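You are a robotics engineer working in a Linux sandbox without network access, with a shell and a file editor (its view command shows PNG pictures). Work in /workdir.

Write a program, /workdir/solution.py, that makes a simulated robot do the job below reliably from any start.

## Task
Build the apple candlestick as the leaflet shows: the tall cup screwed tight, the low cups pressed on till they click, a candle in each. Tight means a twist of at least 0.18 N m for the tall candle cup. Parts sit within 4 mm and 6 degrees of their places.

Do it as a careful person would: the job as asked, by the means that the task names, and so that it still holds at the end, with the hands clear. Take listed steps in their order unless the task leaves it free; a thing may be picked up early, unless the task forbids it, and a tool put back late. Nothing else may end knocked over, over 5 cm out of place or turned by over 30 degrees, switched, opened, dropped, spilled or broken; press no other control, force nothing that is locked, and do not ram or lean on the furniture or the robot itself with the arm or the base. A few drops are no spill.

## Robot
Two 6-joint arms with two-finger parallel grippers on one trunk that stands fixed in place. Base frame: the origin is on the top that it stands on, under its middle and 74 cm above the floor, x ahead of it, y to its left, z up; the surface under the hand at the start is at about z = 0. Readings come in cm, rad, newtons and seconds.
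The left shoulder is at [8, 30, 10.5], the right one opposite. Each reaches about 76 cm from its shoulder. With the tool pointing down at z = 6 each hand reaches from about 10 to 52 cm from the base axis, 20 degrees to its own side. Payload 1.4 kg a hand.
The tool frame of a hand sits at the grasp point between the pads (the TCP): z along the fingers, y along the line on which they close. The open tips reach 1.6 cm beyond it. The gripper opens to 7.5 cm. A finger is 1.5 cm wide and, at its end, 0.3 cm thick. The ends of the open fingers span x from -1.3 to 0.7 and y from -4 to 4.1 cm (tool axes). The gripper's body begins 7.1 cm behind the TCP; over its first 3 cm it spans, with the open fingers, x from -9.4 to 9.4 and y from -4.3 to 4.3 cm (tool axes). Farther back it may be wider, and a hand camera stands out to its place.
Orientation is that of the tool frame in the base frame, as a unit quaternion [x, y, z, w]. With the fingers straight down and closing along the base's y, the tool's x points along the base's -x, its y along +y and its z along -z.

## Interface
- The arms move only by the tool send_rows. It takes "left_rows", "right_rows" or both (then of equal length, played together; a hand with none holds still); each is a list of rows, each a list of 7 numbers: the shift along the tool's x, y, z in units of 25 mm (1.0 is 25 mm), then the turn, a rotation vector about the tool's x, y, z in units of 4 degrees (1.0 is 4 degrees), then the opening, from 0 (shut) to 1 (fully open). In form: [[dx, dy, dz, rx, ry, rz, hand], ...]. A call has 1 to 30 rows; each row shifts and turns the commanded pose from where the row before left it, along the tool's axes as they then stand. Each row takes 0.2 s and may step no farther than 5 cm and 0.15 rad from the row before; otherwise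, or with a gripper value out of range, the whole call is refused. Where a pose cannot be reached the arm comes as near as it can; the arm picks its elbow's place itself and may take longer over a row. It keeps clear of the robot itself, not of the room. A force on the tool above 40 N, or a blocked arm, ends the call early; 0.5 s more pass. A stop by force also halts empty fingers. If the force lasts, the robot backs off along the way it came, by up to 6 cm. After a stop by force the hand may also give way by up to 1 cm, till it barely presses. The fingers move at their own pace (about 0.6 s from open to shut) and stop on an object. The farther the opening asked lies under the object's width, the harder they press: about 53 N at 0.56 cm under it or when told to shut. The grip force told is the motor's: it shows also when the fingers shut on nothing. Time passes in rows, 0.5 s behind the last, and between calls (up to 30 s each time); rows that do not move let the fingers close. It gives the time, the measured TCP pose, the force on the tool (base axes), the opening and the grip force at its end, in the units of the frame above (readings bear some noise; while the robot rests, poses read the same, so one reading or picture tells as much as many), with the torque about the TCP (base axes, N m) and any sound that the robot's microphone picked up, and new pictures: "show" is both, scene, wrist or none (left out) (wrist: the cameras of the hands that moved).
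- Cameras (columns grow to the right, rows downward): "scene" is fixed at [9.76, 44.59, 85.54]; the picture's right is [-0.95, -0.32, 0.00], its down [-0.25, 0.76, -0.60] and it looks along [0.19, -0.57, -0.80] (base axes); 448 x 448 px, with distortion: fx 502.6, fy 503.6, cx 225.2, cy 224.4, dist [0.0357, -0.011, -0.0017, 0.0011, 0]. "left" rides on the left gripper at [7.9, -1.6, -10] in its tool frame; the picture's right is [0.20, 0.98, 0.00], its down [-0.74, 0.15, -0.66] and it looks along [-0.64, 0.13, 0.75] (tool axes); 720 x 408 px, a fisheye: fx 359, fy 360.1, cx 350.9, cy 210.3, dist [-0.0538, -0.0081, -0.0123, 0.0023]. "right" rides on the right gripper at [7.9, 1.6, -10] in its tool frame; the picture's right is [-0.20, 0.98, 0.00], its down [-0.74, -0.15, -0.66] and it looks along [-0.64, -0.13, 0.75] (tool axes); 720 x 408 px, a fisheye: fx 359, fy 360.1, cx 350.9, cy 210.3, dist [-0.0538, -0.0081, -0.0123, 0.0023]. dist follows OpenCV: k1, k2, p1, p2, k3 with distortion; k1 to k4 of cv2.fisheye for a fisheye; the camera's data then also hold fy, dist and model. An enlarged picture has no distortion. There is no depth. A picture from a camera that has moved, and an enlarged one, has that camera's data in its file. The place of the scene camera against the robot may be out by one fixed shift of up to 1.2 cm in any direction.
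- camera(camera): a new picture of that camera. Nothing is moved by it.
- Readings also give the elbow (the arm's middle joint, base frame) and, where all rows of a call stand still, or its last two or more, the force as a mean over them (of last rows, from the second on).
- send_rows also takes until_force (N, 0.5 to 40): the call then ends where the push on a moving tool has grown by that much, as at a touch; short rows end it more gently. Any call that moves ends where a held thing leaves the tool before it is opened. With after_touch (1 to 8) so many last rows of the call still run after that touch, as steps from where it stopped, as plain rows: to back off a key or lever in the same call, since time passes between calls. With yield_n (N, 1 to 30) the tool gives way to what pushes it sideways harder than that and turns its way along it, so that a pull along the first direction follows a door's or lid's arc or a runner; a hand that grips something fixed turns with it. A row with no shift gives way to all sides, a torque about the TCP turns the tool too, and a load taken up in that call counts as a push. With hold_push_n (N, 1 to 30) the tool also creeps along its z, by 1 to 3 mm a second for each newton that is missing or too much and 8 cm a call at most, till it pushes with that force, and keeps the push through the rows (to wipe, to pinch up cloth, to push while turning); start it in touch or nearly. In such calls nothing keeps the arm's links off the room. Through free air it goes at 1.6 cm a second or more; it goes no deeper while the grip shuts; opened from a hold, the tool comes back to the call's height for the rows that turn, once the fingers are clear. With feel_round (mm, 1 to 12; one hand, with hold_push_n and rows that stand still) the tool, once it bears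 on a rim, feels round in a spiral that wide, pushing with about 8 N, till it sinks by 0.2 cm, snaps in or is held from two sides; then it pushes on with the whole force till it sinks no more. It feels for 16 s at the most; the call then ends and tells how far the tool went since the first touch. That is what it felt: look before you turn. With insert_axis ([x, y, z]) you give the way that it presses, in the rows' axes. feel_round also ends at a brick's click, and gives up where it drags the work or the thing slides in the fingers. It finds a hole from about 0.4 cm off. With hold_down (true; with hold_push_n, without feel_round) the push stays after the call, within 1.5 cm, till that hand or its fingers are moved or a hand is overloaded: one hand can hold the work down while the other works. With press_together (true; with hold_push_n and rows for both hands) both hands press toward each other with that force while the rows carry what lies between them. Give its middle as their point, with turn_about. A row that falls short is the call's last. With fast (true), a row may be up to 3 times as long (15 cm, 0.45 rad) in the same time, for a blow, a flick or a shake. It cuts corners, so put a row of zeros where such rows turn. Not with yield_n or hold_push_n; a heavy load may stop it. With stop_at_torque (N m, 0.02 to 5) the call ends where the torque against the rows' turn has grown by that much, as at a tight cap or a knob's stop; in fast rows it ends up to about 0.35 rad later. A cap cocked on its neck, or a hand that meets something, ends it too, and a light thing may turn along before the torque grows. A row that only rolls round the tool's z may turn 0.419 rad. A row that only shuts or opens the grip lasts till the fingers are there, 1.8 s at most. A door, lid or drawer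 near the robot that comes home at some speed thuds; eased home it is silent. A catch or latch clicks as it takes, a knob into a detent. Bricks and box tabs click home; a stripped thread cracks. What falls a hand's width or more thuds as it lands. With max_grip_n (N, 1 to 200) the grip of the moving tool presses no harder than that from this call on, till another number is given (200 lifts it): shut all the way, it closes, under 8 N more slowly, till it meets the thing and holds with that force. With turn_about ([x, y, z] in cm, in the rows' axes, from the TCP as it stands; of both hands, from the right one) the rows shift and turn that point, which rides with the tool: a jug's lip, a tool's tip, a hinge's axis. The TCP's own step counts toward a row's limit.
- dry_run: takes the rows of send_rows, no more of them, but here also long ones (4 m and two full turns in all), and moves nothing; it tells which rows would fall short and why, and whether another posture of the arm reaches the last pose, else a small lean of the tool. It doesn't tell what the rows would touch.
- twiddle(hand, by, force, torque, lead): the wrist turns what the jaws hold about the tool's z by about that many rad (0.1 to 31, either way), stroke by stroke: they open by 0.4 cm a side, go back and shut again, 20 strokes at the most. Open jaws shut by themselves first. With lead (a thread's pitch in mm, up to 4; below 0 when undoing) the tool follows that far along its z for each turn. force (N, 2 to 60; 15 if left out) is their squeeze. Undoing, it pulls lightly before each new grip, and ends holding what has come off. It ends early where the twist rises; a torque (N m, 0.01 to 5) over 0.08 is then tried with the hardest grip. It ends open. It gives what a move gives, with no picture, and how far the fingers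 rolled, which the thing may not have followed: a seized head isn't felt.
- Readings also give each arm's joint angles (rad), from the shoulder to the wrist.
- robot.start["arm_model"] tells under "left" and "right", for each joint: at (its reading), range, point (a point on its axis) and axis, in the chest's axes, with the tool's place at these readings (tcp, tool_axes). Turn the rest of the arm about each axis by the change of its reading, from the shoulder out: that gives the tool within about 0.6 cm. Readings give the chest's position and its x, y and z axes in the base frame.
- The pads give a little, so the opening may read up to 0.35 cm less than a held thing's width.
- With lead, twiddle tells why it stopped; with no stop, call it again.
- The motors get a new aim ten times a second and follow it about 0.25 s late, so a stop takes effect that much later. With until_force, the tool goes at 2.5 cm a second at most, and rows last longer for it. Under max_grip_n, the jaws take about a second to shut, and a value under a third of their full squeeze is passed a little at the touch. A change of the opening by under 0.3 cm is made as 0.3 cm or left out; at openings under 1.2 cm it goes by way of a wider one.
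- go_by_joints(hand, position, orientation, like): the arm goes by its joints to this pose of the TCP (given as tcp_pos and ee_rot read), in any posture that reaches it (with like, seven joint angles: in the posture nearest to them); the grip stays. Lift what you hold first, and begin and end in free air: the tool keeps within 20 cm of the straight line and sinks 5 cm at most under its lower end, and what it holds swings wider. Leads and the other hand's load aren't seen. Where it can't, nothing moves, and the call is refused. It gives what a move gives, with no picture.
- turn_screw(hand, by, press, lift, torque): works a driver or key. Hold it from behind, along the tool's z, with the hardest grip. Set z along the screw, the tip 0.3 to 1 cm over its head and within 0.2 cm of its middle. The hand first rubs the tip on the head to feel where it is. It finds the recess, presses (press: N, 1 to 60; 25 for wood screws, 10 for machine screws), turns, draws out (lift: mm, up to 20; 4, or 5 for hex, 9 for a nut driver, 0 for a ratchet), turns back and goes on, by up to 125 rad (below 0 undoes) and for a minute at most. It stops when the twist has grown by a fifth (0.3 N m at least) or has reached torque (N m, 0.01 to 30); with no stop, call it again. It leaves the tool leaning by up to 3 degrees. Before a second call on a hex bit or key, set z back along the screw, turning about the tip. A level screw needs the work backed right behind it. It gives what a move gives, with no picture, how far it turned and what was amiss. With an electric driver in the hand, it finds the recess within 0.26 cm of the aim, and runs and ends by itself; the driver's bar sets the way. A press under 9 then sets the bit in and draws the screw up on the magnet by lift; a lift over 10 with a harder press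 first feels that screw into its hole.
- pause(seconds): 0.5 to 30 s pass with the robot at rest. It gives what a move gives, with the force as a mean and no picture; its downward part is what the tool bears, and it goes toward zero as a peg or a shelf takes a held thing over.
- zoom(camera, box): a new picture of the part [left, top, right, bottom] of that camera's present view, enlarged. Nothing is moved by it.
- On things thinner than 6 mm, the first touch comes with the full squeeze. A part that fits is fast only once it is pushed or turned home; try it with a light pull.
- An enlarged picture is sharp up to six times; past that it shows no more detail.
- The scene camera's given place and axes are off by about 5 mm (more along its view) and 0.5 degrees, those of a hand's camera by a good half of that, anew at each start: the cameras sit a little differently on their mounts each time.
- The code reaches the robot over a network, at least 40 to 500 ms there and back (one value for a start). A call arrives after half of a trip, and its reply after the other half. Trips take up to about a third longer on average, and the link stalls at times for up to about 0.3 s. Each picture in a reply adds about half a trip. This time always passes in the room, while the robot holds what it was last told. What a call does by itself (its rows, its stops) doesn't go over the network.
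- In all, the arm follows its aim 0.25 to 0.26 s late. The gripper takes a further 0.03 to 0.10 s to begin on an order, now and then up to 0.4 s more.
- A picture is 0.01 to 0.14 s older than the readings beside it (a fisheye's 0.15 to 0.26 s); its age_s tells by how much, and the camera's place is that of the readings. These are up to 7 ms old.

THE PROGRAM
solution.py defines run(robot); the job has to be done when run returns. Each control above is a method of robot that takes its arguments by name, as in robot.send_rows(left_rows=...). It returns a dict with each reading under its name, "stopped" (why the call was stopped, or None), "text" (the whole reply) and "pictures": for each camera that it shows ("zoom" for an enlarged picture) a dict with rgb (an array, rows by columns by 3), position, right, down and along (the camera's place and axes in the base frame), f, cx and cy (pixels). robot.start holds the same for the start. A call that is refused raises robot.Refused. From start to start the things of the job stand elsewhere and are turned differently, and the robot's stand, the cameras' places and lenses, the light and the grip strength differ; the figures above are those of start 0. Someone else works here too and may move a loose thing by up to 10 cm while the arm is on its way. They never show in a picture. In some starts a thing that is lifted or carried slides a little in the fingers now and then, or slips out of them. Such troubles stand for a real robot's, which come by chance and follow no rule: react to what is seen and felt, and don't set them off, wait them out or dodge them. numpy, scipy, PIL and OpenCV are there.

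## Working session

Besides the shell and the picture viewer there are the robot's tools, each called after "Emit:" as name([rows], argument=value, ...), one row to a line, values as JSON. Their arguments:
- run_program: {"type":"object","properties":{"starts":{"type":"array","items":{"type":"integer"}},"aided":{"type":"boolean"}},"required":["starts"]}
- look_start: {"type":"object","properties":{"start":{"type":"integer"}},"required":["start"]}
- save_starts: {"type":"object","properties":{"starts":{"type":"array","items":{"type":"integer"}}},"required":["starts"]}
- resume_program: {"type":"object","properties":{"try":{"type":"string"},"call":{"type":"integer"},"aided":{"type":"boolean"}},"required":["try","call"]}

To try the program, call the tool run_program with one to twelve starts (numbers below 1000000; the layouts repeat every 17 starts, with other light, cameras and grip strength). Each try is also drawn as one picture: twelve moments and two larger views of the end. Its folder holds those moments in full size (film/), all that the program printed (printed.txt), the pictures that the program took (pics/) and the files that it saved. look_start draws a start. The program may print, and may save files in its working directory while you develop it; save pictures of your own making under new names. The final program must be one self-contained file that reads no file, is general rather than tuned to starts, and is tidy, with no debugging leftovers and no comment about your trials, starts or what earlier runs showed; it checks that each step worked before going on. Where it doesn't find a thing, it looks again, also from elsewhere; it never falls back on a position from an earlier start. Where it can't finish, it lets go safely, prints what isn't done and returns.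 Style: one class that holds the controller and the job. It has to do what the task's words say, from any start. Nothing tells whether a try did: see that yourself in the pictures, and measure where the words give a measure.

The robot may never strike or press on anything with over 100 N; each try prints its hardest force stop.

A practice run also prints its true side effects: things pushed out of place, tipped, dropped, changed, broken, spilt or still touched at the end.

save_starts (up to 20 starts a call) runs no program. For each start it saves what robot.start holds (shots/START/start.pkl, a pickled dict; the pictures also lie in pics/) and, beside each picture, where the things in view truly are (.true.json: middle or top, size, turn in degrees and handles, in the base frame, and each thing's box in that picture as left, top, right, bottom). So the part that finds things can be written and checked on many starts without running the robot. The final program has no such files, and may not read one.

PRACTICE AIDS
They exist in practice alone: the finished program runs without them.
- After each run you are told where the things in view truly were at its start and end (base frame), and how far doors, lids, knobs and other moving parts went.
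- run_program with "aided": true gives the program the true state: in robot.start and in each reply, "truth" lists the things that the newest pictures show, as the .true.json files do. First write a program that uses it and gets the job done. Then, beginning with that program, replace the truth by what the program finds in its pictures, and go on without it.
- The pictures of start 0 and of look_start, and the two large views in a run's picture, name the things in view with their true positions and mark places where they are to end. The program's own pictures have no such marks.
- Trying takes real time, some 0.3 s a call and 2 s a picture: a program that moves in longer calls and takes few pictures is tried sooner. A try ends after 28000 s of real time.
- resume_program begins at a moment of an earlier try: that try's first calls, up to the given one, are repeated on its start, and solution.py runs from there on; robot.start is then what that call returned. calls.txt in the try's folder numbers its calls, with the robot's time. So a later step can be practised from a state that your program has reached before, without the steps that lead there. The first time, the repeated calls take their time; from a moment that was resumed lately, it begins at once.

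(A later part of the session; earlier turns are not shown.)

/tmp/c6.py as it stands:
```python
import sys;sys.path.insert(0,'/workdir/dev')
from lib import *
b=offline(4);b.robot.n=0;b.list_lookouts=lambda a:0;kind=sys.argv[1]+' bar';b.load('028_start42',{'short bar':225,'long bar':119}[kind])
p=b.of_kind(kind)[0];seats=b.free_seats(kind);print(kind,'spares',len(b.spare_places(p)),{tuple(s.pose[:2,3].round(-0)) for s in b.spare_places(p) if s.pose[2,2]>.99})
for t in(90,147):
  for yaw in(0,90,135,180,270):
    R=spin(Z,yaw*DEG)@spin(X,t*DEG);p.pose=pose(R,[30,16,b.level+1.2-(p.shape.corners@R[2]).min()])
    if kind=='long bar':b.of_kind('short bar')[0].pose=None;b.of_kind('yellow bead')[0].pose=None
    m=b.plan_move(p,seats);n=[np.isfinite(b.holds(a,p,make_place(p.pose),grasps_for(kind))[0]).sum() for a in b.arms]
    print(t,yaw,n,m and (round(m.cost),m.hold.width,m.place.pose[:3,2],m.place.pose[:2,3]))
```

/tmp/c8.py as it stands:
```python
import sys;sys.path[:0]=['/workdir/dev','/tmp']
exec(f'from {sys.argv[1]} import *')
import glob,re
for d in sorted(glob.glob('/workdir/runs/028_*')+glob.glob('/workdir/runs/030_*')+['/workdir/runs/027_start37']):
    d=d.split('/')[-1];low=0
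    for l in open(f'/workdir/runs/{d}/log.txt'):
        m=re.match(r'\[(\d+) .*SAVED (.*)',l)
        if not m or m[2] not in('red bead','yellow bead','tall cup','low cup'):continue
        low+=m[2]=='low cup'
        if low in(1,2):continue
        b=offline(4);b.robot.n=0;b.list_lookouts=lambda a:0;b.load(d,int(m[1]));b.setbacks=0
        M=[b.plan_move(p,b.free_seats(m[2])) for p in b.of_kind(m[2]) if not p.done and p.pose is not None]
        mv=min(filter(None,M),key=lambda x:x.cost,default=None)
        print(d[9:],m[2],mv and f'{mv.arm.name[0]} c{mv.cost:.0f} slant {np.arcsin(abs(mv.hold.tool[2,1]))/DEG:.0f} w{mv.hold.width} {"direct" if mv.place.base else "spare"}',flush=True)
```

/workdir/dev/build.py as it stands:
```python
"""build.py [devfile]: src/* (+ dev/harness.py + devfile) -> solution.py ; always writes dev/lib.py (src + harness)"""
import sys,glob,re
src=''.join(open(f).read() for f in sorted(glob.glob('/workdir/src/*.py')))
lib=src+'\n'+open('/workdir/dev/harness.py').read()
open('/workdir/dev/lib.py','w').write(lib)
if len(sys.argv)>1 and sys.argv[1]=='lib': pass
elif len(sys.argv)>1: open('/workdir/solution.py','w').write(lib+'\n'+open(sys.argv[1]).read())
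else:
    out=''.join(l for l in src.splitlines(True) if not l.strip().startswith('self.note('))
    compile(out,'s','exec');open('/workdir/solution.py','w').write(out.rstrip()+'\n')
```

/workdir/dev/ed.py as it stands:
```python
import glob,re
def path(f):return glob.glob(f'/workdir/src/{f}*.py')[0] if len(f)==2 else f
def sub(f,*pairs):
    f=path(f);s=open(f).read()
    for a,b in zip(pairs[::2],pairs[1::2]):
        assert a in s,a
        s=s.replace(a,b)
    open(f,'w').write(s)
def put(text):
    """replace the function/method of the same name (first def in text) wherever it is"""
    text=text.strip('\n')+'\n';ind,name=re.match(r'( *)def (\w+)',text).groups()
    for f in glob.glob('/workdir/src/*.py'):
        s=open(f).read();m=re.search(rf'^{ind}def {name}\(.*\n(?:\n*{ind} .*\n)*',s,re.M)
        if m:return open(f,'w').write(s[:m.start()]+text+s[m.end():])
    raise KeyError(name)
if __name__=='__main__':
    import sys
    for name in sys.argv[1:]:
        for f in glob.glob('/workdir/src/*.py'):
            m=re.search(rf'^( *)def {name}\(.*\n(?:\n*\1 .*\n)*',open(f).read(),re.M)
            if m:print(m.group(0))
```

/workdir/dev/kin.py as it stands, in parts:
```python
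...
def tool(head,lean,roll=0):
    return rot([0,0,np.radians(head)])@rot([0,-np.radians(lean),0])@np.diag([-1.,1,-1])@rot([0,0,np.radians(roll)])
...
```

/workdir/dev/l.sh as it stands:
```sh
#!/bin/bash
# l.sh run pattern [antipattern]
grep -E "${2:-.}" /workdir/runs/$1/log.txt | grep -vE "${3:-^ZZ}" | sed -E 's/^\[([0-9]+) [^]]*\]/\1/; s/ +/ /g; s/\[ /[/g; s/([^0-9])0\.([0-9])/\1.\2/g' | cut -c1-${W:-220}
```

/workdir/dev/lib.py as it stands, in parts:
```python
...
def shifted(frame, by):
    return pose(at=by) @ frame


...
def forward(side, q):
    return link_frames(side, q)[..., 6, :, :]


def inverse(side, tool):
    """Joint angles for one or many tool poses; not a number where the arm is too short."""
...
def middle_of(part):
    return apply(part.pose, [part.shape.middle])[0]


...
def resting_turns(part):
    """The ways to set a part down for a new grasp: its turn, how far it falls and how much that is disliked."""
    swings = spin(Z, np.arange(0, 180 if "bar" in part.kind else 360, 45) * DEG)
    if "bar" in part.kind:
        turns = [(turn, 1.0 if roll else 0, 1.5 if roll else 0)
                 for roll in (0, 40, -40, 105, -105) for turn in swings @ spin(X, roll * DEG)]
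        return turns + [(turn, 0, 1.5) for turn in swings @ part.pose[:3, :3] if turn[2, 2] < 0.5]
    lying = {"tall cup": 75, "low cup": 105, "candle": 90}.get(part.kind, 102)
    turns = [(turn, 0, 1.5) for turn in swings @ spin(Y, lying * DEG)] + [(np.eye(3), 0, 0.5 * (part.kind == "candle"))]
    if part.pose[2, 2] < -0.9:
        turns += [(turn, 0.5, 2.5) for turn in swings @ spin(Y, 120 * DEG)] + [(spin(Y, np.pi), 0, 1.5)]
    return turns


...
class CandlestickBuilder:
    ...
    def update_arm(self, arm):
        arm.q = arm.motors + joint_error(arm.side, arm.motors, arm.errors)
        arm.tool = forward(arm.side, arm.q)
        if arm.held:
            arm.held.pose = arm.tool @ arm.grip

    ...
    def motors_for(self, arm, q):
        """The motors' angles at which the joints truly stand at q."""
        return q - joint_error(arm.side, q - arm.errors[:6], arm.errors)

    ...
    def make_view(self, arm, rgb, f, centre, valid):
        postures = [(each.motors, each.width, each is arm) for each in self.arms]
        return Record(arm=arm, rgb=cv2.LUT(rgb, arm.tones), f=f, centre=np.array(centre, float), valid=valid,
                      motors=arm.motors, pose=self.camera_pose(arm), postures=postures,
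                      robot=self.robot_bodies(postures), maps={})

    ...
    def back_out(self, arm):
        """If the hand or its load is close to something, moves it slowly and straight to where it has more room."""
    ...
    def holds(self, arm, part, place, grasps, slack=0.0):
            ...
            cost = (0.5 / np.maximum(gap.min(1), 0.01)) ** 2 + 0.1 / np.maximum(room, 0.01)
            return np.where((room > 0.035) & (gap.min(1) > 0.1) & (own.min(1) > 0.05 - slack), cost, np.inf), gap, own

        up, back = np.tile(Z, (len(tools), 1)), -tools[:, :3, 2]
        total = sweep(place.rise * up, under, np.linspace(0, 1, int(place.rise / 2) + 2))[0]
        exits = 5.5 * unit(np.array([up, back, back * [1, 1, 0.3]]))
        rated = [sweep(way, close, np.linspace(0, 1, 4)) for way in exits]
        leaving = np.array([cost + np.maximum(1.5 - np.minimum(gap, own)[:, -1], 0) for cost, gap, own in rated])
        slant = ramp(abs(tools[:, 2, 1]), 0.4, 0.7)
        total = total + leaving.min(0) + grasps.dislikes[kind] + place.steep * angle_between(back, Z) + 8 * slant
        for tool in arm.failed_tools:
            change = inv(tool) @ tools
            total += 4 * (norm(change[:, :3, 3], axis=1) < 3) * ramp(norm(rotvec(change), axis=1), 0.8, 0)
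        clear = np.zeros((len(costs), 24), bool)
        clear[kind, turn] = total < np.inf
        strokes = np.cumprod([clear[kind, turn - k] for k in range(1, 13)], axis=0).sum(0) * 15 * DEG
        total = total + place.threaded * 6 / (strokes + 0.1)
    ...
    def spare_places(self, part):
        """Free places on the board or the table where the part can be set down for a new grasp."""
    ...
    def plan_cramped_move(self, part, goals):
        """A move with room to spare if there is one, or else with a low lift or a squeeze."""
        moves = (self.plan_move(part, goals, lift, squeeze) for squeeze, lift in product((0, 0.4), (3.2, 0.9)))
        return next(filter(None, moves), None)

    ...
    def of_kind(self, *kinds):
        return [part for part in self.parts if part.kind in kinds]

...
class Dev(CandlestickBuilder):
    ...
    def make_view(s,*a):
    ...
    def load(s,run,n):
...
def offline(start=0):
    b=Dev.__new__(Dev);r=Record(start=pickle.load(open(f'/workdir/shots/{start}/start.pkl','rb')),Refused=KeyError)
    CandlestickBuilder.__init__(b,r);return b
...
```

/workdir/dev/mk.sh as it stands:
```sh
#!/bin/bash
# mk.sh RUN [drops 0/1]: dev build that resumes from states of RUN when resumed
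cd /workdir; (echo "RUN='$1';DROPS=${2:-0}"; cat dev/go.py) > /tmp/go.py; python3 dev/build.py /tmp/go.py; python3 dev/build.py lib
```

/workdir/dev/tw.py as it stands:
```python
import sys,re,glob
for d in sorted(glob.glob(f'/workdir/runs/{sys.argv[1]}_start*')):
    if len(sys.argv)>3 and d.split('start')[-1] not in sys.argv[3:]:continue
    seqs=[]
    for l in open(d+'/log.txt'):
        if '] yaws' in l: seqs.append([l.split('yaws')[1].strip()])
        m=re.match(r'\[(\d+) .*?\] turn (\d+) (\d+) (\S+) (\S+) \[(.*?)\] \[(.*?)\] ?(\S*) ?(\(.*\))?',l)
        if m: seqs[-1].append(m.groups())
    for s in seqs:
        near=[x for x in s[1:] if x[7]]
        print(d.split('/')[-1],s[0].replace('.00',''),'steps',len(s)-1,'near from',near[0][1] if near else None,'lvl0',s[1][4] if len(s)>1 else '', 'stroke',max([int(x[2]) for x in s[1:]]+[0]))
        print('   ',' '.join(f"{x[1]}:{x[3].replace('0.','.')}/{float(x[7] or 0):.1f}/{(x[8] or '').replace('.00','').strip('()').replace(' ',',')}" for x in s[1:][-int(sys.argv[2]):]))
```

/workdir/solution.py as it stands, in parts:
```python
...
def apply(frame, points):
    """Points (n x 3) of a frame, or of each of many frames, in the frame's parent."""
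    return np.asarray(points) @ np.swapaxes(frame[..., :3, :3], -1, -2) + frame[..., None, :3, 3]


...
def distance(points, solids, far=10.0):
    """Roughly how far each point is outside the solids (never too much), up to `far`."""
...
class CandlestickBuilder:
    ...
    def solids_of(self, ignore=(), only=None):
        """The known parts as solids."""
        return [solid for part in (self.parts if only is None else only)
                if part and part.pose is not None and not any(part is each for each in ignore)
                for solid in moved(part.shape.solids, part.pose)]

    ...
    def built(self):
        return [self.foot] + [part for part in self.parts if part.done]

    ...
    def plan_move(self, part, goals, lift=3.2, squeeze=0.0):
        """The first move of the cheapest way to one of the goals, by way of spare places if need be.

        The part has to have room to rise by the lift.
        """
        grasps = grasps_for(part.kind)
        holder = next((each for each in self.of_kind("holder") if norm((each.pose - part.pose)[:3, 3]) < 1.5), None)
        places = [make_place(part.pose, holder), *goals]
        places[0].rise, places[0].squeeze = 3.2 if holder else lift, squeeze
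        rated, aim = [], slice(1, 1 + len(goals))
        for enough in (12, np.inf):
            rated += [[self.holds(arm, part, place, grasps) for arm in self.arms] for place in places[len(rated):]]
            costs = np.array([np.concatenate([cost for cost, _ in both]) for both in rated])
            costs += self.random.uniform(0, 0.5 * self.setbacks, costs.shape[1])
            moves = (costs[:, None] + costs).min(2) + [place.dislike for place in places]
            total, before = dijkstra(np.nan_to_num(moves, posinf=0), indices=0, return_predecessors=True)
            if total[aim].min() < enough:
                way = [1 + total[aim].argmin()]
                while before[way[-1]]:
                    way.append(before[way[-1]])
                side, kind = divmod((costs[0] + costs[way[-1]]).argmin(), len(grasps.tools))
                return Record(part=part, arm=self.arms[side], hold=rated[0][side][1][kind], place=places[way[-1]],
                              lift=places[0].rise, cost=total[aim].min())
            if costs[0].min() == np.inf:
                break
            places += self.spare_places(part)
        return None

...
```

```bash
cd /workdir && export OMP_NUM_THREADS=1 OPENBLAS_NUM_THREADS=1; grep -oE "slant [0-9]+" /tmp/a.txt | cut -d' ' -f2 | sort -n | uniq -c | awk '{printf "%s:%s ",$2,$1}'; echo; grep None /tmp/b.txt; sed -i 's/abs(tools\[:, 2, 1\]), 0.4, 0.7)/abs(tools[:, 2, 1]), 0.25, 0.7)/' src/65*; python3 dev/build.py lib; (python3 /tmp/c6.py short; python3 /tmp/c6.py long) > /tmp/c.txt & timeout 560 python3 /tmp/c8.py lib > /tmp/b.txt; wait; diff -y -W 110 --suppress-common-lines /tmp/a.txt /tmp/b.txt;  sed 's/np.float64//g; s/np.int64//g' /tmp/c.txt
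```

```text
0:12 1:20 2:6 3:6 4:5 5:1 6:3 7:2 8:2 9:3 11:2 12:3 13:3 14:2 15:2 21:2 
36 low cup None
46 tall cup None
48 red bead None
49 low cup None
40 low cup None
63 tall cup None
63 low cup None
65 red bead None
48 tall cup r c13 slant 13 w2.7 spare		      |	48 tall cup l c11 slant 30 w2.7 direct
39 tall cup r c6 slant 21 w2.7 direct		      |	39 tall cup r c7 slant 7 w2.7 direct
50 red bead l c11 slant 4 w5.4 spare		      |	50 red bead l c12 slant 4 w5.4 spare
53 low cup None					      |	53 low cup l c17 slant 39 w2.7 direct
65 low cup r c3 slant 21 w2.7 direct		      |	65 low cup r c4 slant 9 w2.7 direct
short bar spares 60 {((26.0), (38.0)), ((40.0), (40.0)), ((32.0), (18.0))}
90 0 [(4), (2)] (27, (1.6), array([ 0.  , -0.64,  0.77]), array([32.5, 19.3]))
90 90 [(5), (1)] (27, (1.6), array([0.  , 0.64, 0.77]), array([40. , 38.7]))
90 135 [(2), (0)] (27, (1.6), array([0.  , 0.64, 0.77]), array([40. , 38.7]))
90 180 [(4), (2)] (27, (1.6), array([0.  , 0.64, 0.77]), array([40. , 38.7]))
90 270 [(5), (1)] (27, (1.6), array([ 0.  , -0.64,  0.77]), array([32.5, 19.3]))
147 0 [(0), (0)] None
147 90 [(0), (0)] None
147 135 [(0), (0)] None
147 180 [(0), (0)] None
147 270 [(1), (1)] None
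long bar spares 40 {((26.0), (41.0)), ((40.0), (41.0))}
90 0 [(4), (2)] (27, (1.6), array([ 0.45, -0.45,  0.77]), array([39.43, 41.57]))
90 90 [(5), (1)] (27, (1.6), array([0.  , 0.64, 0.77]), array([40. , 40.2]))
90 135 [(3), (0)] (27, (1.6), array([0.  , 0.64, 0.77]), array([40. , 40.2]))
90 180 [(4), (2)] (27, (1.6), array([0.  , 0.64, 0.77]), array([40. , 40.2]))
90 270 [(5), (1)] (27, (1.6), array([ 0.45, -0.45,  0.77]), array([39.43, 41.57]))
147 0 [(0), (0)] None
147 90 [(0), (0)] None
147 135 [(0), (0)] None
147 180 [(0), (0)] None
147 270 [(1), (1)] None
```

```bash
cd /workdir && export OMP_NUM_THREADS=1 OPENBLAS_NUM_THREADS=1; sed -i 's/(turn, 1.0 if roll else 0, 1.5 if roll else 0)/(turn, 0.45 if roll else 0, 1.5 if roll else 0)/' src/35*; python3 dev/build.py; python3 dev/lint.py; awk 'length>120{print NR}' solution.py; dev/mk.sh 031 1; python3 /tmp/c6.py short | sed 's/np.float64//g; s/np.int64//g' | head -4; cat > /tmp/c9.py <<'EOF'
import sys;sys.path.insert(0,'/workdir/dev')
from lib import *
b=offline(6);b.load('030_start40',291);p=min(b.of_kind('low cup'),key=lambda p:norm(middle_of(p)-[32,-4,3]))
m=b.plan_cramped_move(p,b.spare_places(p));a=m.arm
a.held,a.grip=p,inv(m.hold.tool)@p.pose;a.width=2.5;a.motors=b.motors_for(a,inverse(a.side,shifted(m.hold.tool,m.lift*Z)));b.update_arm(a)
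b.follow=lambda a,q,**k:print(forward(a.side,q)[:,:3,3]-a.tool[:3,3],k);b.back_out(a)
v=b.make_view(a,np.zeros((5,5,3),np.uint8),1,[0,0],None);print(v.rgb.shape)
b=offline(6);v=b.make_view(b.arms[0],b.arms[0].lens['rgb'],1,[0,0],None);print((v.rgb==b.arms[0].lens['rgb']).all(),v.rgb.dtype)
EOF
python3 /tmp/c9.py; cp -r src src_031
```

```text
unused def __init__
attrs never read set()
no docstring ['bar_shape', 'foot_shape', 'colours_at', '__init__']
short bar spares 60 {((26.0), (38.0)), ((40.0), (40.0)), ((32.0), (18.0))}
90 0 [(4), (2)] (27, (1.6), array([ 0.  , -0.64,  0.77]), array([32.5, 19.3]))
90 90 [(5), (1)] (27, (1.6), array([0.  , 0.64, 0.77]), array([40. , 38.7]))
90 135 [(2), (0)] (27, (1.6), array([0.  , 0.64, 0.77]), array([40. , 38.7]))
back out -0.26 1.25 [-0.26 -0.81  0.53]
[[-0.21 -0.65  0.42]
 [-0.42 -1.29  0.85]
 [-0.63 -1.94  1.27]
 [-0.84 -2.58  1.7 ]
 [-1.05 -3.23  2.12]] {'pace': 0.35, 'rest': 0}
(5, 5, 3)
True uint8
```

```bash
cd /workdir && export OMP_NUM_THREADS=1 OPENBLAS_NUM_THREADS=1; python3 - <<'EOF'
import sys;sys.path.insert(0,'dev')
from ed import *
sub('65','''        rated, aim = [], slice(1, 1 + len(goals))
''','''        lifted = apply(part.pose, part.shape.skin) + (places[0].rise + 0.5) * Z
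        if distance(lifted, self.solids_of(only=[each for each in self.built() if "bar" in each.kind])).min() < 0:
            return None
        rated, aim = [], slice(1, 1 + len(goals))
''')
EOF
dev/mk.sh 031 1; python3 /tmp/c9.py | head -2; rm -r src_031; cp -r src src_031; tail -12 solution.py | head -3
```

```text
back out -0.05 1.04 [-0.98  0.    0.17]
[[-0.79  0.    0.14]
def run(robot):
    b=Drops(robot)
    b.rng=np.random.default_rng(int(abs(sum(robot.start['left_tcp_pos'])+3*sum(robot.start['right_tcp_pos']))*100))
```

```bash
cd /workdir && ls runs | tail -2 && grep -n "^RUN=" solution.py && diff -r src src_031 && echo same
```

```text
030_start63
030_start65
2231:RUN='031';DROPS=1
same
```

Emit:
run_program(starts=[103,109,119,106,112,116,104,114])

```text
start 103: the program ran to its end; ended at 2805 s after 1240 calls; force stops 0; side effects: none; picture: runs/032_start103/film.png
truly, at the start (base frame, cm): candlestick foot middle [38.0, -3.0, 9.1], turned -90.0 degrees; red apple bead middle [27.8, 24.4, 3.5], turned 93.0 degrees; long candle arm middle [44.5, 17.0, 2.5], turned -90.0 degrees; yellow apple bead middle [23.2, 10.9, 3.5], turned -153.0 degrees; short candle arm middle [37.5, 17.0, 2.5], turned -90.0 degrees; short candle middle [38.5, -17.0, 6.2], turned -90.0 degrees; short candle middle [38.5, -22.5, 6.2], turned -90.0 degrees; short candle middle [38.5, -28.1, 6.2], turned -94.0 degrees; short candle middle [44.5, -19.7, 6.2], turned -90.0 degrees; short candle middle [44.5, -25.2, 6.2], turned -90.0 degrees; tall candle cup middle [24.6, -30.9, 2.9], turned 57.0 degrees; low candle cup middle [33.0, -14.5, 2.9], turned -90.0 degrees; low candle cup middle [33.0, -21.5, 2.9], turned -90.0 degrees; low candle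 cup middle [26.8, -17.2, 2.9], turned -54.0 degrees; low candle cup middle [25.9, -8.3, 2.9], turned 136.0 degrees; candlestick work board middle [36.0, -3.0, 1.5], turned -90.0 degrees
truly, at the end (base frame, cm): candlestick foot middle [37.7, -3.8, 9.1], turned -99.0 degrees; red apple bead middle [37.8, -3.8, 5.7], turned 64.0 degrees; long candle arm middle [37.7, -3.7, 9.2], turned -99.0 degrees; yellow apple bead middle [37.8, -3.8, 11.9], turned 171.0 degrees; short candle arm middle [37.7, -3.7, 15.4], turned -11.0 degrees; short candle middle [36.3, -12.4, 16.0], turned -143.0 degrees; short candle middle [37.7, -3.7, 23.9], turned -96.0 degrees; short candle middle [31.7, -2.5, 22.2], turned 40.0 degrees; short candle middle [39.1, 5.0, 16.0], turned -126.0 degrees; short candle middle [43.8, -4.9, 22.2], turned -86.0 degrees; tall candle cup middle [37.7, -3.8, 18.3], turned -132.0 degrees; low candle cup middle [31.6, -2.5, 17.5], turned -103.0 degrees; low candle cup middle [43.8, -5.0, 17.5], turned -9.0 degrees; low candle cup middle [39.1, 5.0, 11.3], turned -8.0 degrees; low candle cup middle [36.2, -12.4, 11.3], turned 126.0 degrees; candlestick work board middle [36.0, -3.0, 1.5], turned -90.0 degrees
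Trying again, as test drop.
Trying again, as the candle isn't where it was.
The candlestick is built.

start 109: the program ran to its end; ended at 3376 s after 1336 calls; force stops 0; side effects: none; picture: runs/032_start109/film.png
truly, at the start (base frame, cm): candlestick foot middle [33.0, 7.0, 9.1], turned -90.0 degrees; red apple bead middle [23.3, 35.9, 3.5], turned -65.0 degrees; long candle arm middle [39.5, 27.0, 2.5], turned -90.0 degrees; yellow apple bead middle [10.2, 1.1, 2.3], turned -55.0 degrees; short candle arm middle [32.5, 27.0, 2.5], turned -90.0 degrees; short candle middle [33.5, -7.0, 6.2], turned -90.0 degrees; short candle middle [33.5, -12.5, 6.2], turned -90.0 degrees; short candle middle [33.5, -18.0, 6.2], turned -90.0 degrees; short candle middle [39.5, -9.7, 6.2], turned -90.0 degrees; short candle middle [39.5, -15.2, 6.2], turned -90.0 degrees; tall candle cup middle [15.6, -30.0, 1.7], turned 4.0 degrees; low candle cup middle [28.0, -4.5, 2.9], turned -90.0 degrees; low candle cup middle [28.0, -11.5, 2.9], turned -90.0 degrees; low candle cup middle [13.7, -17.2, 1.7], turned 105.0 degrees; low candle cup middle [16.3, -6.5, 1.7], turned -164.0 degrees; candlestick work board middle [31.0, 7.0, 1.5], turned -90.0 degrees
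truly, at the end (base frame, cm): candlestick foot middle [32.9, 7.1, 9.1], turned -95.0 degrees; red apple bead middle [32.8, 7.1, 5.7], turned -137.0 degrees; long candle arm middle [32.8, 7.0, 9.2], turned -95.0 degrees; yellow apple bead middle [32.8, 7.1, 11.9], turned -82.0 degrees; short candle arm middle [32.8, 7.0, 15.4], turned -7.0 degrees; short candle middle [32.9, 7.1, 23.9], turned -123.0 degrees; short candle middle [38.9, 6.3, 22.2], turned -111.0 degrees; short candle middle [26.6, 7.7, 22.2], turned 94.0 degrees; short candle middle [33.6, 15.8, 16.0], turned -103.0 degrees; short candle middle [32.0, -1.8, 16.0], turned -76.0 degrees; tall candle cup middle [32.9, 7.1, 18.3], turned 81.0 degrees; low candle cup middle [32.0, -1.7, 11.3], turned -63.0 degrees; low candle cup middle [33.6, 15.8, 11.3], turned -86.0 degrees; low candle cup middle [26.7, 7.8, 17.5], turned -94.0 degrees; low candle cup middle [39.0, 6.3, 17.5], turned -69.0 degrees; candlestick leaflet middle [59.7, 8.4, 13.3], turned -90.0 degrees
Trying again, as test drop.
Trying again, as the short bar isn't where it was.
Trying again, as test drop.
Trying again, as the candle isn't where it was.
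The candlestick is built.

start 119: the program ran to its end; ended at 6302 s after 2085 calls; force stops 0; side effects: stake candle4 on the floor; picture: runs/032_start119/film.png
truly, at the start (base frame, cm): candlestick foot middle [38.0, -3.0, 9.1], turned -90.0 degrees; red apple bead middle [26.5, 28.7, 3.5], turned -170.0 degrees; long candle arm middle [44.5, 17.0, 2.5], turned -90.0 degrees; yellow apple bead middle [23.3, 7.4, 3.5], turned -91.0 degrees; short candle arm middle [37.5, 17.0, 2.5], turned -90.0 degrees; short candle middle [38.5, -17.0, 6.2], turned -90.0 degrees; short candle middle [38.5, -22.5, 6.2], turned -90.0 degrees; short candle middle [38.5, -27.9, 6.2], turned -94.0 degrees; short candle middle [44.5, -19.7, 6.2], turned -90.0 degrees; short candle middle [44.5, -25.2, 6.2], turned -90.0 degrees; tall candle cup middle [20.6, -1.5, 1.7], turned 106.0 degrees; low candle cup middle [33.0, -14.5, 2.9], turned -90.0 degrees; low candle cup middle [33.0, -21.5, 2.9], turned -90.0 degrees; low candle cup middle [23.1, -29.3, 2.9], turned 159.0 degrees; low candle cup middle [23.7, -20.6, 2.9], turned -54.0 degrees; candlestick work board middle [36.0, -3.0, 1.5], turned -90.0 degrees
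truly, at the end (base frame, cm): candlestick foot middle [37.9, -2.9, 9.1], turned -94.0 degrees; red apple bead middle [37.8, -2.8, 5.7], turned -90.0 degrees; long candle arm middle [37.9, -2.8, 9.2], turned -94.0 degrees; yellow apple bead middle [37.9, -2.9, 11.9], turned -103.0 degrees; short candle arm middle [37.9, -2.9, 15.4], turned -4.0 degrees; short candle middle [37.2, -11.6, 16.0], turned -134.0 degrees; short candle middle [38.5, 5.9, 16.0], turned -118.0 degrees; short candle middle [44.1, -3.3, 22.2], turned -98.0 degrees; short candle middle [-12.3, -12.3, -72.9], turned 82.0 degrees; short candle middle [37.9, -2.9, 23.9], turned -107.0 degrees; tall candle cup middle [37.9, -2.9, 18.3], turned 144.0 degrees; low candle cup middle [31.7, -2.4, 17.5], turned -103.0 degrees; low candle cup middle [44.1, -3.3, 17.5], turned -109.0 degrees; low candle cup middle [37.3, -11.6, 11.3], turned -133.0 degrees; low candle cup middle [38.5, 6.0, 11.3], turned 11.0 degrees; candlestick leaflet middle [60.8, -7.5, 13.3], turned -91.0 degrees
truly, parts that move: right sixth garden window turns from 0 (shut) to 70 (open) degrees: 0 at the start, 0 to 0 on the way, 0 at the end
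Trying again, as test drop.
Trying again, as the short bar isn't where it was.
Trying again, as the low cup isn't where it was.
Trying again, as test drop.
Trying again, as the candle isn't where it was.
Trying again, as the candle isn't where it was.
Trying again, as the candle isn't where it was.
Trying again, as the candle isn't where it was.
Trying again, as the candle isn't where it was.
Trying again, as the candle isn't where it was.
Trying again, as the candle isn't where it was.
Trying again, as the candle can't be got at.
Trying again, as the candle can't be got at.
Trying again, as the candle can't be got at.
Trying again, as the candle can't be got at.
Trying again, as the candle can't be got at.
Trying again, as the candle can't be got at.
Trying again, as the candle can't be got at.
Trying again, as the candle can't be got at.
Trying again, as the candle can't be got at.
Trying again, as the candle can't be got at.
Trying again, as the candle can't be got at.
Trying again, as the candle can't be got at.
Trying again, as the candle can't be got at.
Trying again, as the candle can't be got at.
Trying again, as the candle can't be got at.
Trying again, as the candle can't be got at.
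Trying again, as the candle can't be got at.
Trying again, as the candle can't be got at.
Trying again, as the candle can't be got at.
Trying again, as the candle can't be got at.
Trying again, as the candle can't be got at.
Trying again, as the candle can't be got at.
Trying again, as the candle can't be got at.
Trying again, as the candle can't be got at.
Trying again, as the candle can't be got at.
Trying again, as the candle can't be got at.
Trying again, as the candle can't be got at.
Trying again, as the candle can't be got at.
Trying again, as the candle can't be got at.
Trying again, as the candle can't be got at.
Trying again, as the candle can't be got at.
Trying again, as the candle can't be got at.
Trying again, as the candle can't be got at.
Trying again, as the candle can't be got at.
Stopped: the candle wouldn't go on.
Not done: candle.

start 106: the program ran to its end; ended at 3165 s after 1468 calls; force stops 0; side effects: none; picture: runs/032_start106/film.png
truly, at the start (base frame, cm): candlestick foot middle [37.8, 3.4, 9.1], turned -89.0 degrees; red apple bead middle [24.2, 34.7, 3.5], turned 37.0 degrees; long candle arm middle [44.0, 23.5, 2.5], turned -89.0 degrees; yellow apple bead middle [25.0, 19.6, 3.5], turned -94.0 degrees; short candle arm middle [37.0, 23.3, 2.5], turned -89.0 degrees; short candle middle [38.5, -10.6, 6.2], turned -89.0 degrees; short candle middle [38.6, -16.1, 6.2], turned -89.0 degrees; short candle middle [38.7, -21.6, 6.2], turned -89.0 degrees; short candle middle [44.5, -13.2, 6.2], turned -89.0 degrees; short candle middle [44.6, -18.7, 6.2], turned -89.0 degrees; tall candle cup middle [26.9, -30.3, 2.4], turned -70.0 degrees; low candle cup middle [33.0, -8.2, 2.9], turned -89.0 degrees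; low candle cup middle [33.1, -15.2, 2.9], turned -89.0 degrees; low candle cup middle [27.2, -15.0, 2.9], turned 120.0 degrees; low candle cup middle [21.4, 1.6, 1.7], turned -173.0 degrees; candlestick work board middle [35.8, 3.3, 1.5], turned -89.0 degrees
truly, at the end (base frame, cm): candlestick foot middle [37.2, 2.6, 9.1], turned -106.0 degrees; red apple bead middle [37.2, 2.7, 5.7], turned 109.0 degrees; long candle arm middle [37.2, 2.6, 9.2], turned -107.0 degrees; yellow apple bead middle [37.2, 2.7, 11.9], turned -128.0 degrees; short candle arm middle [37.2, 2.6, 15.4], turned -19.0 degrees; short candle middle [39.8, 11.1, 16.0], turned -141.0 degrees; short candle middle [43.0, 0.6, 22.2], turned -41.0 degrees; short candle middle [37.2, 2.6, 23.9], turned -102.0 degrees; short candle middle [31.3, 4.6, 22.2], turned -78.0 degrees; short candle middle [34.5, -5.8, 16.0], turned -64.0 degrees; tall candle cup middle [37.2, 2.6, 18.3], turned -149.0 degrees; low candle cup middle [31.3, 4.6, 17.5], turned -111.0 degrees; low candle cup middle [34.6, -5.8, 11.3], turned -29.0 degrees; low candle cup middle [43.1, 0.6, 17.5], turned 135.0 degrees; low candle cup middle [39.8, 11.0, 11.3], turned -141.0 degrees; candlestick work board middle [35.7, 3.3, 1.5], turned -89.0 degrees
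Trying again, as test drop.
Trying again, as the long bar isn't where it was.
Trying again, as test drop.
Trying again, as the candle isn't where it was.
The candlestick is built.

start 112: the program ran to its end; ended at 3068 s after 1264 calls; force stops 0; side effects: none; picture: runs/032_start112/film.png
truly, at the start (base frame, cm): candlestick foot middle [37.9, 2.7, 9.1], turned -89.0 degrees; red apple bead middle [22.4, 33.0, 3.5], turned 3.0 degrees; long candle arm middle [43.9, 22.8, 2.5], turned -89.0 degrees; yellow apple bead middle [13.8, 9.6, 2.3], turned 150.0 degrees; short candle arm middle [36.9, 22.7, 2.5], turned -89.0 degrees; short candle middle [38.7, -11.3, 6.2], turned -89.0 degrees; short candle middle [38.8, -16.8, 6.2], turned -89.0 degrees; short candle middle [38.9, -22.3, 6.2], turned -89.0 degrees; short candle middle [44.7, -13.8, 6.2], turned -89.0 degrees; short candle middle [44.9, -19.3, 6.2], turned -89.0 degrees; tall candle cup middle [42.0, -28.1, 2.9], turned -155.0 degrees; low candle cup middle [45.8, -8.5, 2.9], turned -57.0 degrees; low candle cup middle [33.8, -9.0, 2.9], turned 36.0 degrees; low candle cup middle [19.7, 2.3, 1.7], turned -38.0 degrees; low candle cup middle [21.7, -18.6, 1.9], turned -159.0 degrees; candlestick work board middle [35.9, 2.7, 1.5], turned -89.0 degrees
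truly, at the end (base frame, cm): candlestick foot middle [37.6, 2.7, 9.1], turned -93.0 degrees; red apple bead middle [37.6, 2.8, 5.7], turned 86.0 degrees; long candle arm middle [37.6, 2.7, 9.2], turned -94.0 degrees; yellow apple bead middle [37.6, 2.7, 11.9], turned 13.0 degrees; short candle arm middle [37.6, 2.7, 15.4], turned -5.0 degrees; short candle middle [36.9, -6.1, 16.0], turned -130.0 degrees; short candle middle [31.4, 3.2, 22.2], turned -150.0 degrees; short candle middle [43.7, 2.2, 22.2], turned -94.0 degrees; short candle middle [38.1, 11.5, 16.0], turned -101.0 degrees; short candle middle [37.6, 2.7, 23.9], turned -102.0 degrees; tall candle cup middle [37.6, 2.7, 18.3], turned -139.0 degrees; low candle cup middle [37.0, -6.1, 11.3], turned 4.0 degrees; low candle cup middle [43.7, 2.1, 17.5], turned 89.0 degrees; low candle cup middle [31.4, 3.2, 17.5], turned -77.0 degrees; low candle cup middle [38.1, 11.4, 11.3], turned -96.0 degrees; candlestick work board middle [35.9, 2.6, 1.5], turned -89.0 degrees
Trying again, as test drop.
Trying again, as the candle isn't where it was.
The candlestick is built.

start 116: the program ran to its end; ended at 5312 s after 1684 calls; force stops 0; side effects: none; picture: runs/032_start116/film.png
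truly, at the start (base frame, cm): candlestick foot middle [33.0, 7.0, 9.1], turned -90.0 degrees; red apple bead middle [16.0, 37.9, 2.6], turned 11.0 degrees; long candle arm middle [43.4, 6.6, 2.5], turned 89.0 degrees; yellow apple bead middle [10.1, 14.5, 2.3], turned -100.0 degrees; short candle arm middle [32.5, 27.0, 2.5], turned -90.0 degrees; short candle middle [33.5, -7.0, 6.2], turned -90.0 degrees; short candle middle [33.5, -12.5, 6.2], turned -90.0 degrees; short candle middle [33.5, -18.0, 6.2], turned -90.0 degrees; short candle middle [39.5, -9.7, 6.2], turned -90.0 degrees; short candle middle [39.5, -15.2, 6.2], turned -90.0 degrees; tall candle cup middle [35.7, -24.0, 2.9], turned 14.0 degrees; low candle cup middle [28.0, -4.5, 2.9], turned -90.0 degrees; low candle cup middle [28.0, -11.5, 2.9], turned -90.0 degrees; low candle cup middle [16.3, -3.4, 1.8], turned -48.0 degrees; low candle cup middle [16.7, -15.1, 1.7], turned -50.0 degrees; candlestick leaflet middle [57.4, 15.2, 13.3], turned -93.0 degrees
truly, at the end (base frame, cm): candlestick foot middle [33.1, 6.9, 9.1], turned -96.0 degrees; red apple bead middle [33.1, 6.8, 5.7], turned 64.0 degrees; long candle arm middle [33.1, 6.9, 9.2], turned 84.0 degrees; yellow apple bead middle [33.0, 6.9, 11.9], turned -126.0 degrees; short candle arm middle [33.1, 6.9, 15.4], turned -7.0 degrees; short candle middle [32.2, -1.9, 16.0], turned -132.0 degrees; short candle middle [39.2, 6.1, 22.2], turned -113.0 degrees; short candle middle [45.8, 2.3, 1.0], turned 180.0 degrees; short candle middle [34.0, 15.6, 16.0], turned -103.0 degrees; short candle middle [33.1, 6.9, 23.9], turned -115.0 degrees; tall candle cup middle [33.1, 6.9, 18.3], turned -115.0 degrees; low candle cup middle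 [32.1, -1.9, 11.3], turned -60.0 degrees; low candle cup middle [34.0, 15.6, 11.3], turned -79.0 degrees; low candle cup middle [26.9, 7.6, 17.5], turned -156.0 degrees; low candle cup middle [39.2, 6.1, 17.5], turned 50.0 degrees; candlestick leaflet middle [57.4, 15.2, 13.3], turned -93.0 degrees
truly, parts that move: left sixth garden window turns from 0 (shut) to 70 (open) degrees: 0 at the start, 0 to 0 on the way, 0 at the end
Trying again, as the right arm stopped short: out of reach.
Trying again, as the short bar isn't where it was.
Trying again, as test drop.
Trying again, as the candle isn't where it was.
Trying again, as the candle can't be got at.
Trying again, as the candle can't be got at.
Trying again, as the candle can't be got at.
Trying again, as the candle can't be got at.
Trying again, as the candle can't be got at.
Trying again, as the candle can't be got at.
Trying again, as the candle can't be got at.
Trying again, as the candle can't be got at.
Trying again, as the candle can't be got at.
Trying again, as the candle can't be got at.
Trying again, as the candle can't be got at.
Trying again, as the candle can't be got at.
Trying again, as the candle can't be got at.
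Trying again, as the candle can't be got at.
Trying again, as the candle can't be got at.
Trying again, as the candle can't be got at.
Trying again, as the candle can't be got at.
Trying again, as the candle can't be got at.
Trying again, as the candle can't be got at.
Trying again, as the candle can't be got at.
Trying again, as the candle can't be got at.
Trying again, as the candle can't be got at.
Trying again, as the candle can't be got at.
Trying again, as the candle can't be got at.
Trying again, as the candle can't be got at.
Trying again, as the candle can't be got at.
Trying again, as the candle can't be got at.
Trying again, as the candle can't be got at.
Trying again, as the candle can't be got at.
Trying again, as the candle can't be got at.
Trying again, as the candle can't be got at.
Trying again, as the candle can't be got at.
Trying again, as the candle can't be got at.
Trying again, as the candle can't be got at.
Trying again, as the candle can't be got at.
Trying again, as the candle can't be got at.
Trying again, as the candle can't be got at.
Trying again, as the candle can't be got at.
Trying again, as the candle can't be got at.
Trying again, as the candle can't be got at.
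Stopped: the candle wouldn't go on.
Not done: candle.

start 104: the program ran to its end; ended at 3437 s after 1397 calls; force stops 0; side effects: none; picture: runs/032_start104/film.png
truly, at the start (base frame, cm): candlestick foot middle [32.6, 2.0, 9.1], turned -88.0 degrees; red apple bead middle [3.3, 10.9, 2.6], turned -142.0 degrees; long candle arm middle [38.5, 22.2, 2.5], turned -88.0 degrees; yellow apple bead middle [25.3, 17.3, 3.5], turned -14.0 degrees; short candle arm middle [31.5, 22.0, 2.5], turned -88.0 degrees; short candle middle [33.5, -11.9, 6.2], turned -88.0 degrees; short candle middle [33.7, -17.4, 6.2], turned -88.0 degrees; short candle middle [33.9, -22.9, 6.2], turned -88.0 degrees; short candle middle [39.6, -14.5, 6.2], turned -88.0 degrees; short candle middle [39.8, -19.9, 6.2], turned -88.0 degrees; tall candle cup middle [19.9, 1.1, 2.9], turned 149.0 degrees; low candle cup middle [28.0, -9.6, 2.9], turned -88.0 degrees; low candle cup middle [28.2, -16.6, 2.9], turned -88.0 degrees; low candle cup middle [16.8, -24.8, 1.8], turned -101.0 degrees; low candle cup middle [33.0, -31.6, 1.8], turned -171.0 degrees; candlestick work board middle [30.6, 2.0, 1.5], turned -88.0 degrees
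truly, at the end (base frame, cm): candlestick foot middle [32.3, 2.3, 9.1], turned -94.0 degrees; red apple bead middle [32.3, 2.3, 5.7], turned -152.0 degrees; long candle arm middle [32.4, 2.3, 9.2], turned -95.0 degrees; yellow apple bead middle [32.3, 2.3, 11.9], turned 8.0 degrees; short candle arm middle [32.3, 2.3, 15.4], turned -5.0 degrees; short candle middle [31.6, -6.5, 16.0], turned -135.0 degrees; short candle middle [38.5, 1.7, 22.2], turned -126.0 degrees; short candle middle [26.2, 2.9, 22.2], turned -163.0 degrees; short candle middle [33.1, 11.1, 16.0], turned -121.0 degrees; short candle middle [32.3, 2.3, 23.9], turned -83.0 degrees; tall candle cup middle [32.3, 2.3, 18.3], turned -94.0 degrees; low candle cup middle [31.7, -6.4, 11.3], turned -65.0 degrees; low candle cup middle [38.5, 1.7, 17.5], turned -53.0 degrees; low candle cup middle [26.1, 2.9, 17.5], turned 102.0 degrees; low candle cup middle [33.1, 11.1, 11.3], turned -83.0 degrees; right fifth garden window middle [83.0, 41.8, 22.9], turned to 0.0 degrees (shut 0.0, open 70.0)
truly, parts that move: right fifth garden window turns from 0 (shut) to 70 (open) degrees: 0 at the start, 0 to 0 on the way, 0 at the end
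Trying again, as test drop.
Trying again, as the tall cup isn't where it was.
Trying again, as test drop.
Trying again, as the candle isn't where it was.
The candlestick is built.

start 114: the program ran to its end; ended at 3316 s after 1340 calls; force stops 0; side effects: none; picture: runs/032_start114/film.png
truly, at the start (base frame, cm): candlestick foot middle [33.0, -3.0, 9.1], turned -90.0 degrees; red apple bead middle [26.6, 27.4, 3.5], turned 98.0 degrees; long candle arm middle [39.5, 17.0, 2.5], turned -90.0 degrees; yellow apple bead middle [13.4, 17.3, 2.6], turned -99.0 degrees; short candle arm middle [32.5, 17.0, 2.5], turned -90.0 degrees; short candle middle [33.5, -17.0, 6.2], turned -90.0 degrees; short candle middle [33.5, -22.5, 6.2], turned -90.0 degrees; short candle middle [33.5, -28.0, 6.2], turned -90.0 degrees; short candle middle [39.5, -19.7, 6.2], turned -90.0 degrees; short candle middle [39.1, -25.1, 6.3], turned -88.0 degrees; tall candle cup middle [25.3, -27.7, 2.9], turned -163.0 degrees; low candle cup middle [28.0, -14.5, 2.9], turned -90.0 degrees; low candle cup middle [28.0, -21.5, 2.9], turned -90.0 degrees; low candle cup middle [16.8, -31.9, 1.7], turned 27.0 degrees; low candle cup middle [21.9, 1.1, 2.9], turned 38.0 degrees; candlestick work board middle [31.0, -3.0, 1.5], turned -90.0 degrees
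truly, at the end (base frame, cm): candlestick foot middle [32.6, -3.2, 9.1], turned -96.0 degrees; red apple bead middle [32.7, -3.2, 5.7], turned 66.0 degrees; long candle arm middle [32.6, -3.2, 9.2], turned -96.0 degrees; yellow apple bead middle [32.6, -3.2, 11.9], turned 73.0 degrees; short candle arm middle [32.6, -3.2, 15.4], turned -7.0 degrees; short candle middle [33.5, 5.6, 16.0], turned -139.0 degrees; short candle middle [32.6, -3.2, 23.9], turned -90.0 degrees; short candle middle [38.7, -3.9, 22.2], turned -110.0 degrees; short candle middle [31.6, -11.9, 16.0], turned -163.0 degrees; short candle middle [26.4, -2.5, 22.2], turned -93.0 degrees; tall candle cup middle [32.6, -3.2, 18.3], turned -178.0 degrees; low candle cup middle [31.6, -11.9, 11.3], turned -93.0 degrees; low candle cup middle [38.7, -3.9, 17.5], turned -124.0 degrees; low candle cup middle [26.4, -2.5, 17.5], turned 80.0 degrees; low candle cup middle [33.6, 5.6, 11.3], turned 53.0 degrees; right fifth garden window middle [83.0, 36.8, 22.9], turned to 0.0 degrees (shut 0.0, open 70.0)
truly, parts that move: right fifth garden window turns from 0 (shut) to 70 (open) degrees: 0 at the start, 0 to 0 on the way, 0 at the end
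Trying again, as test drop.
Trying again, as the candle isn't where it was.
The candlestick is built.
```

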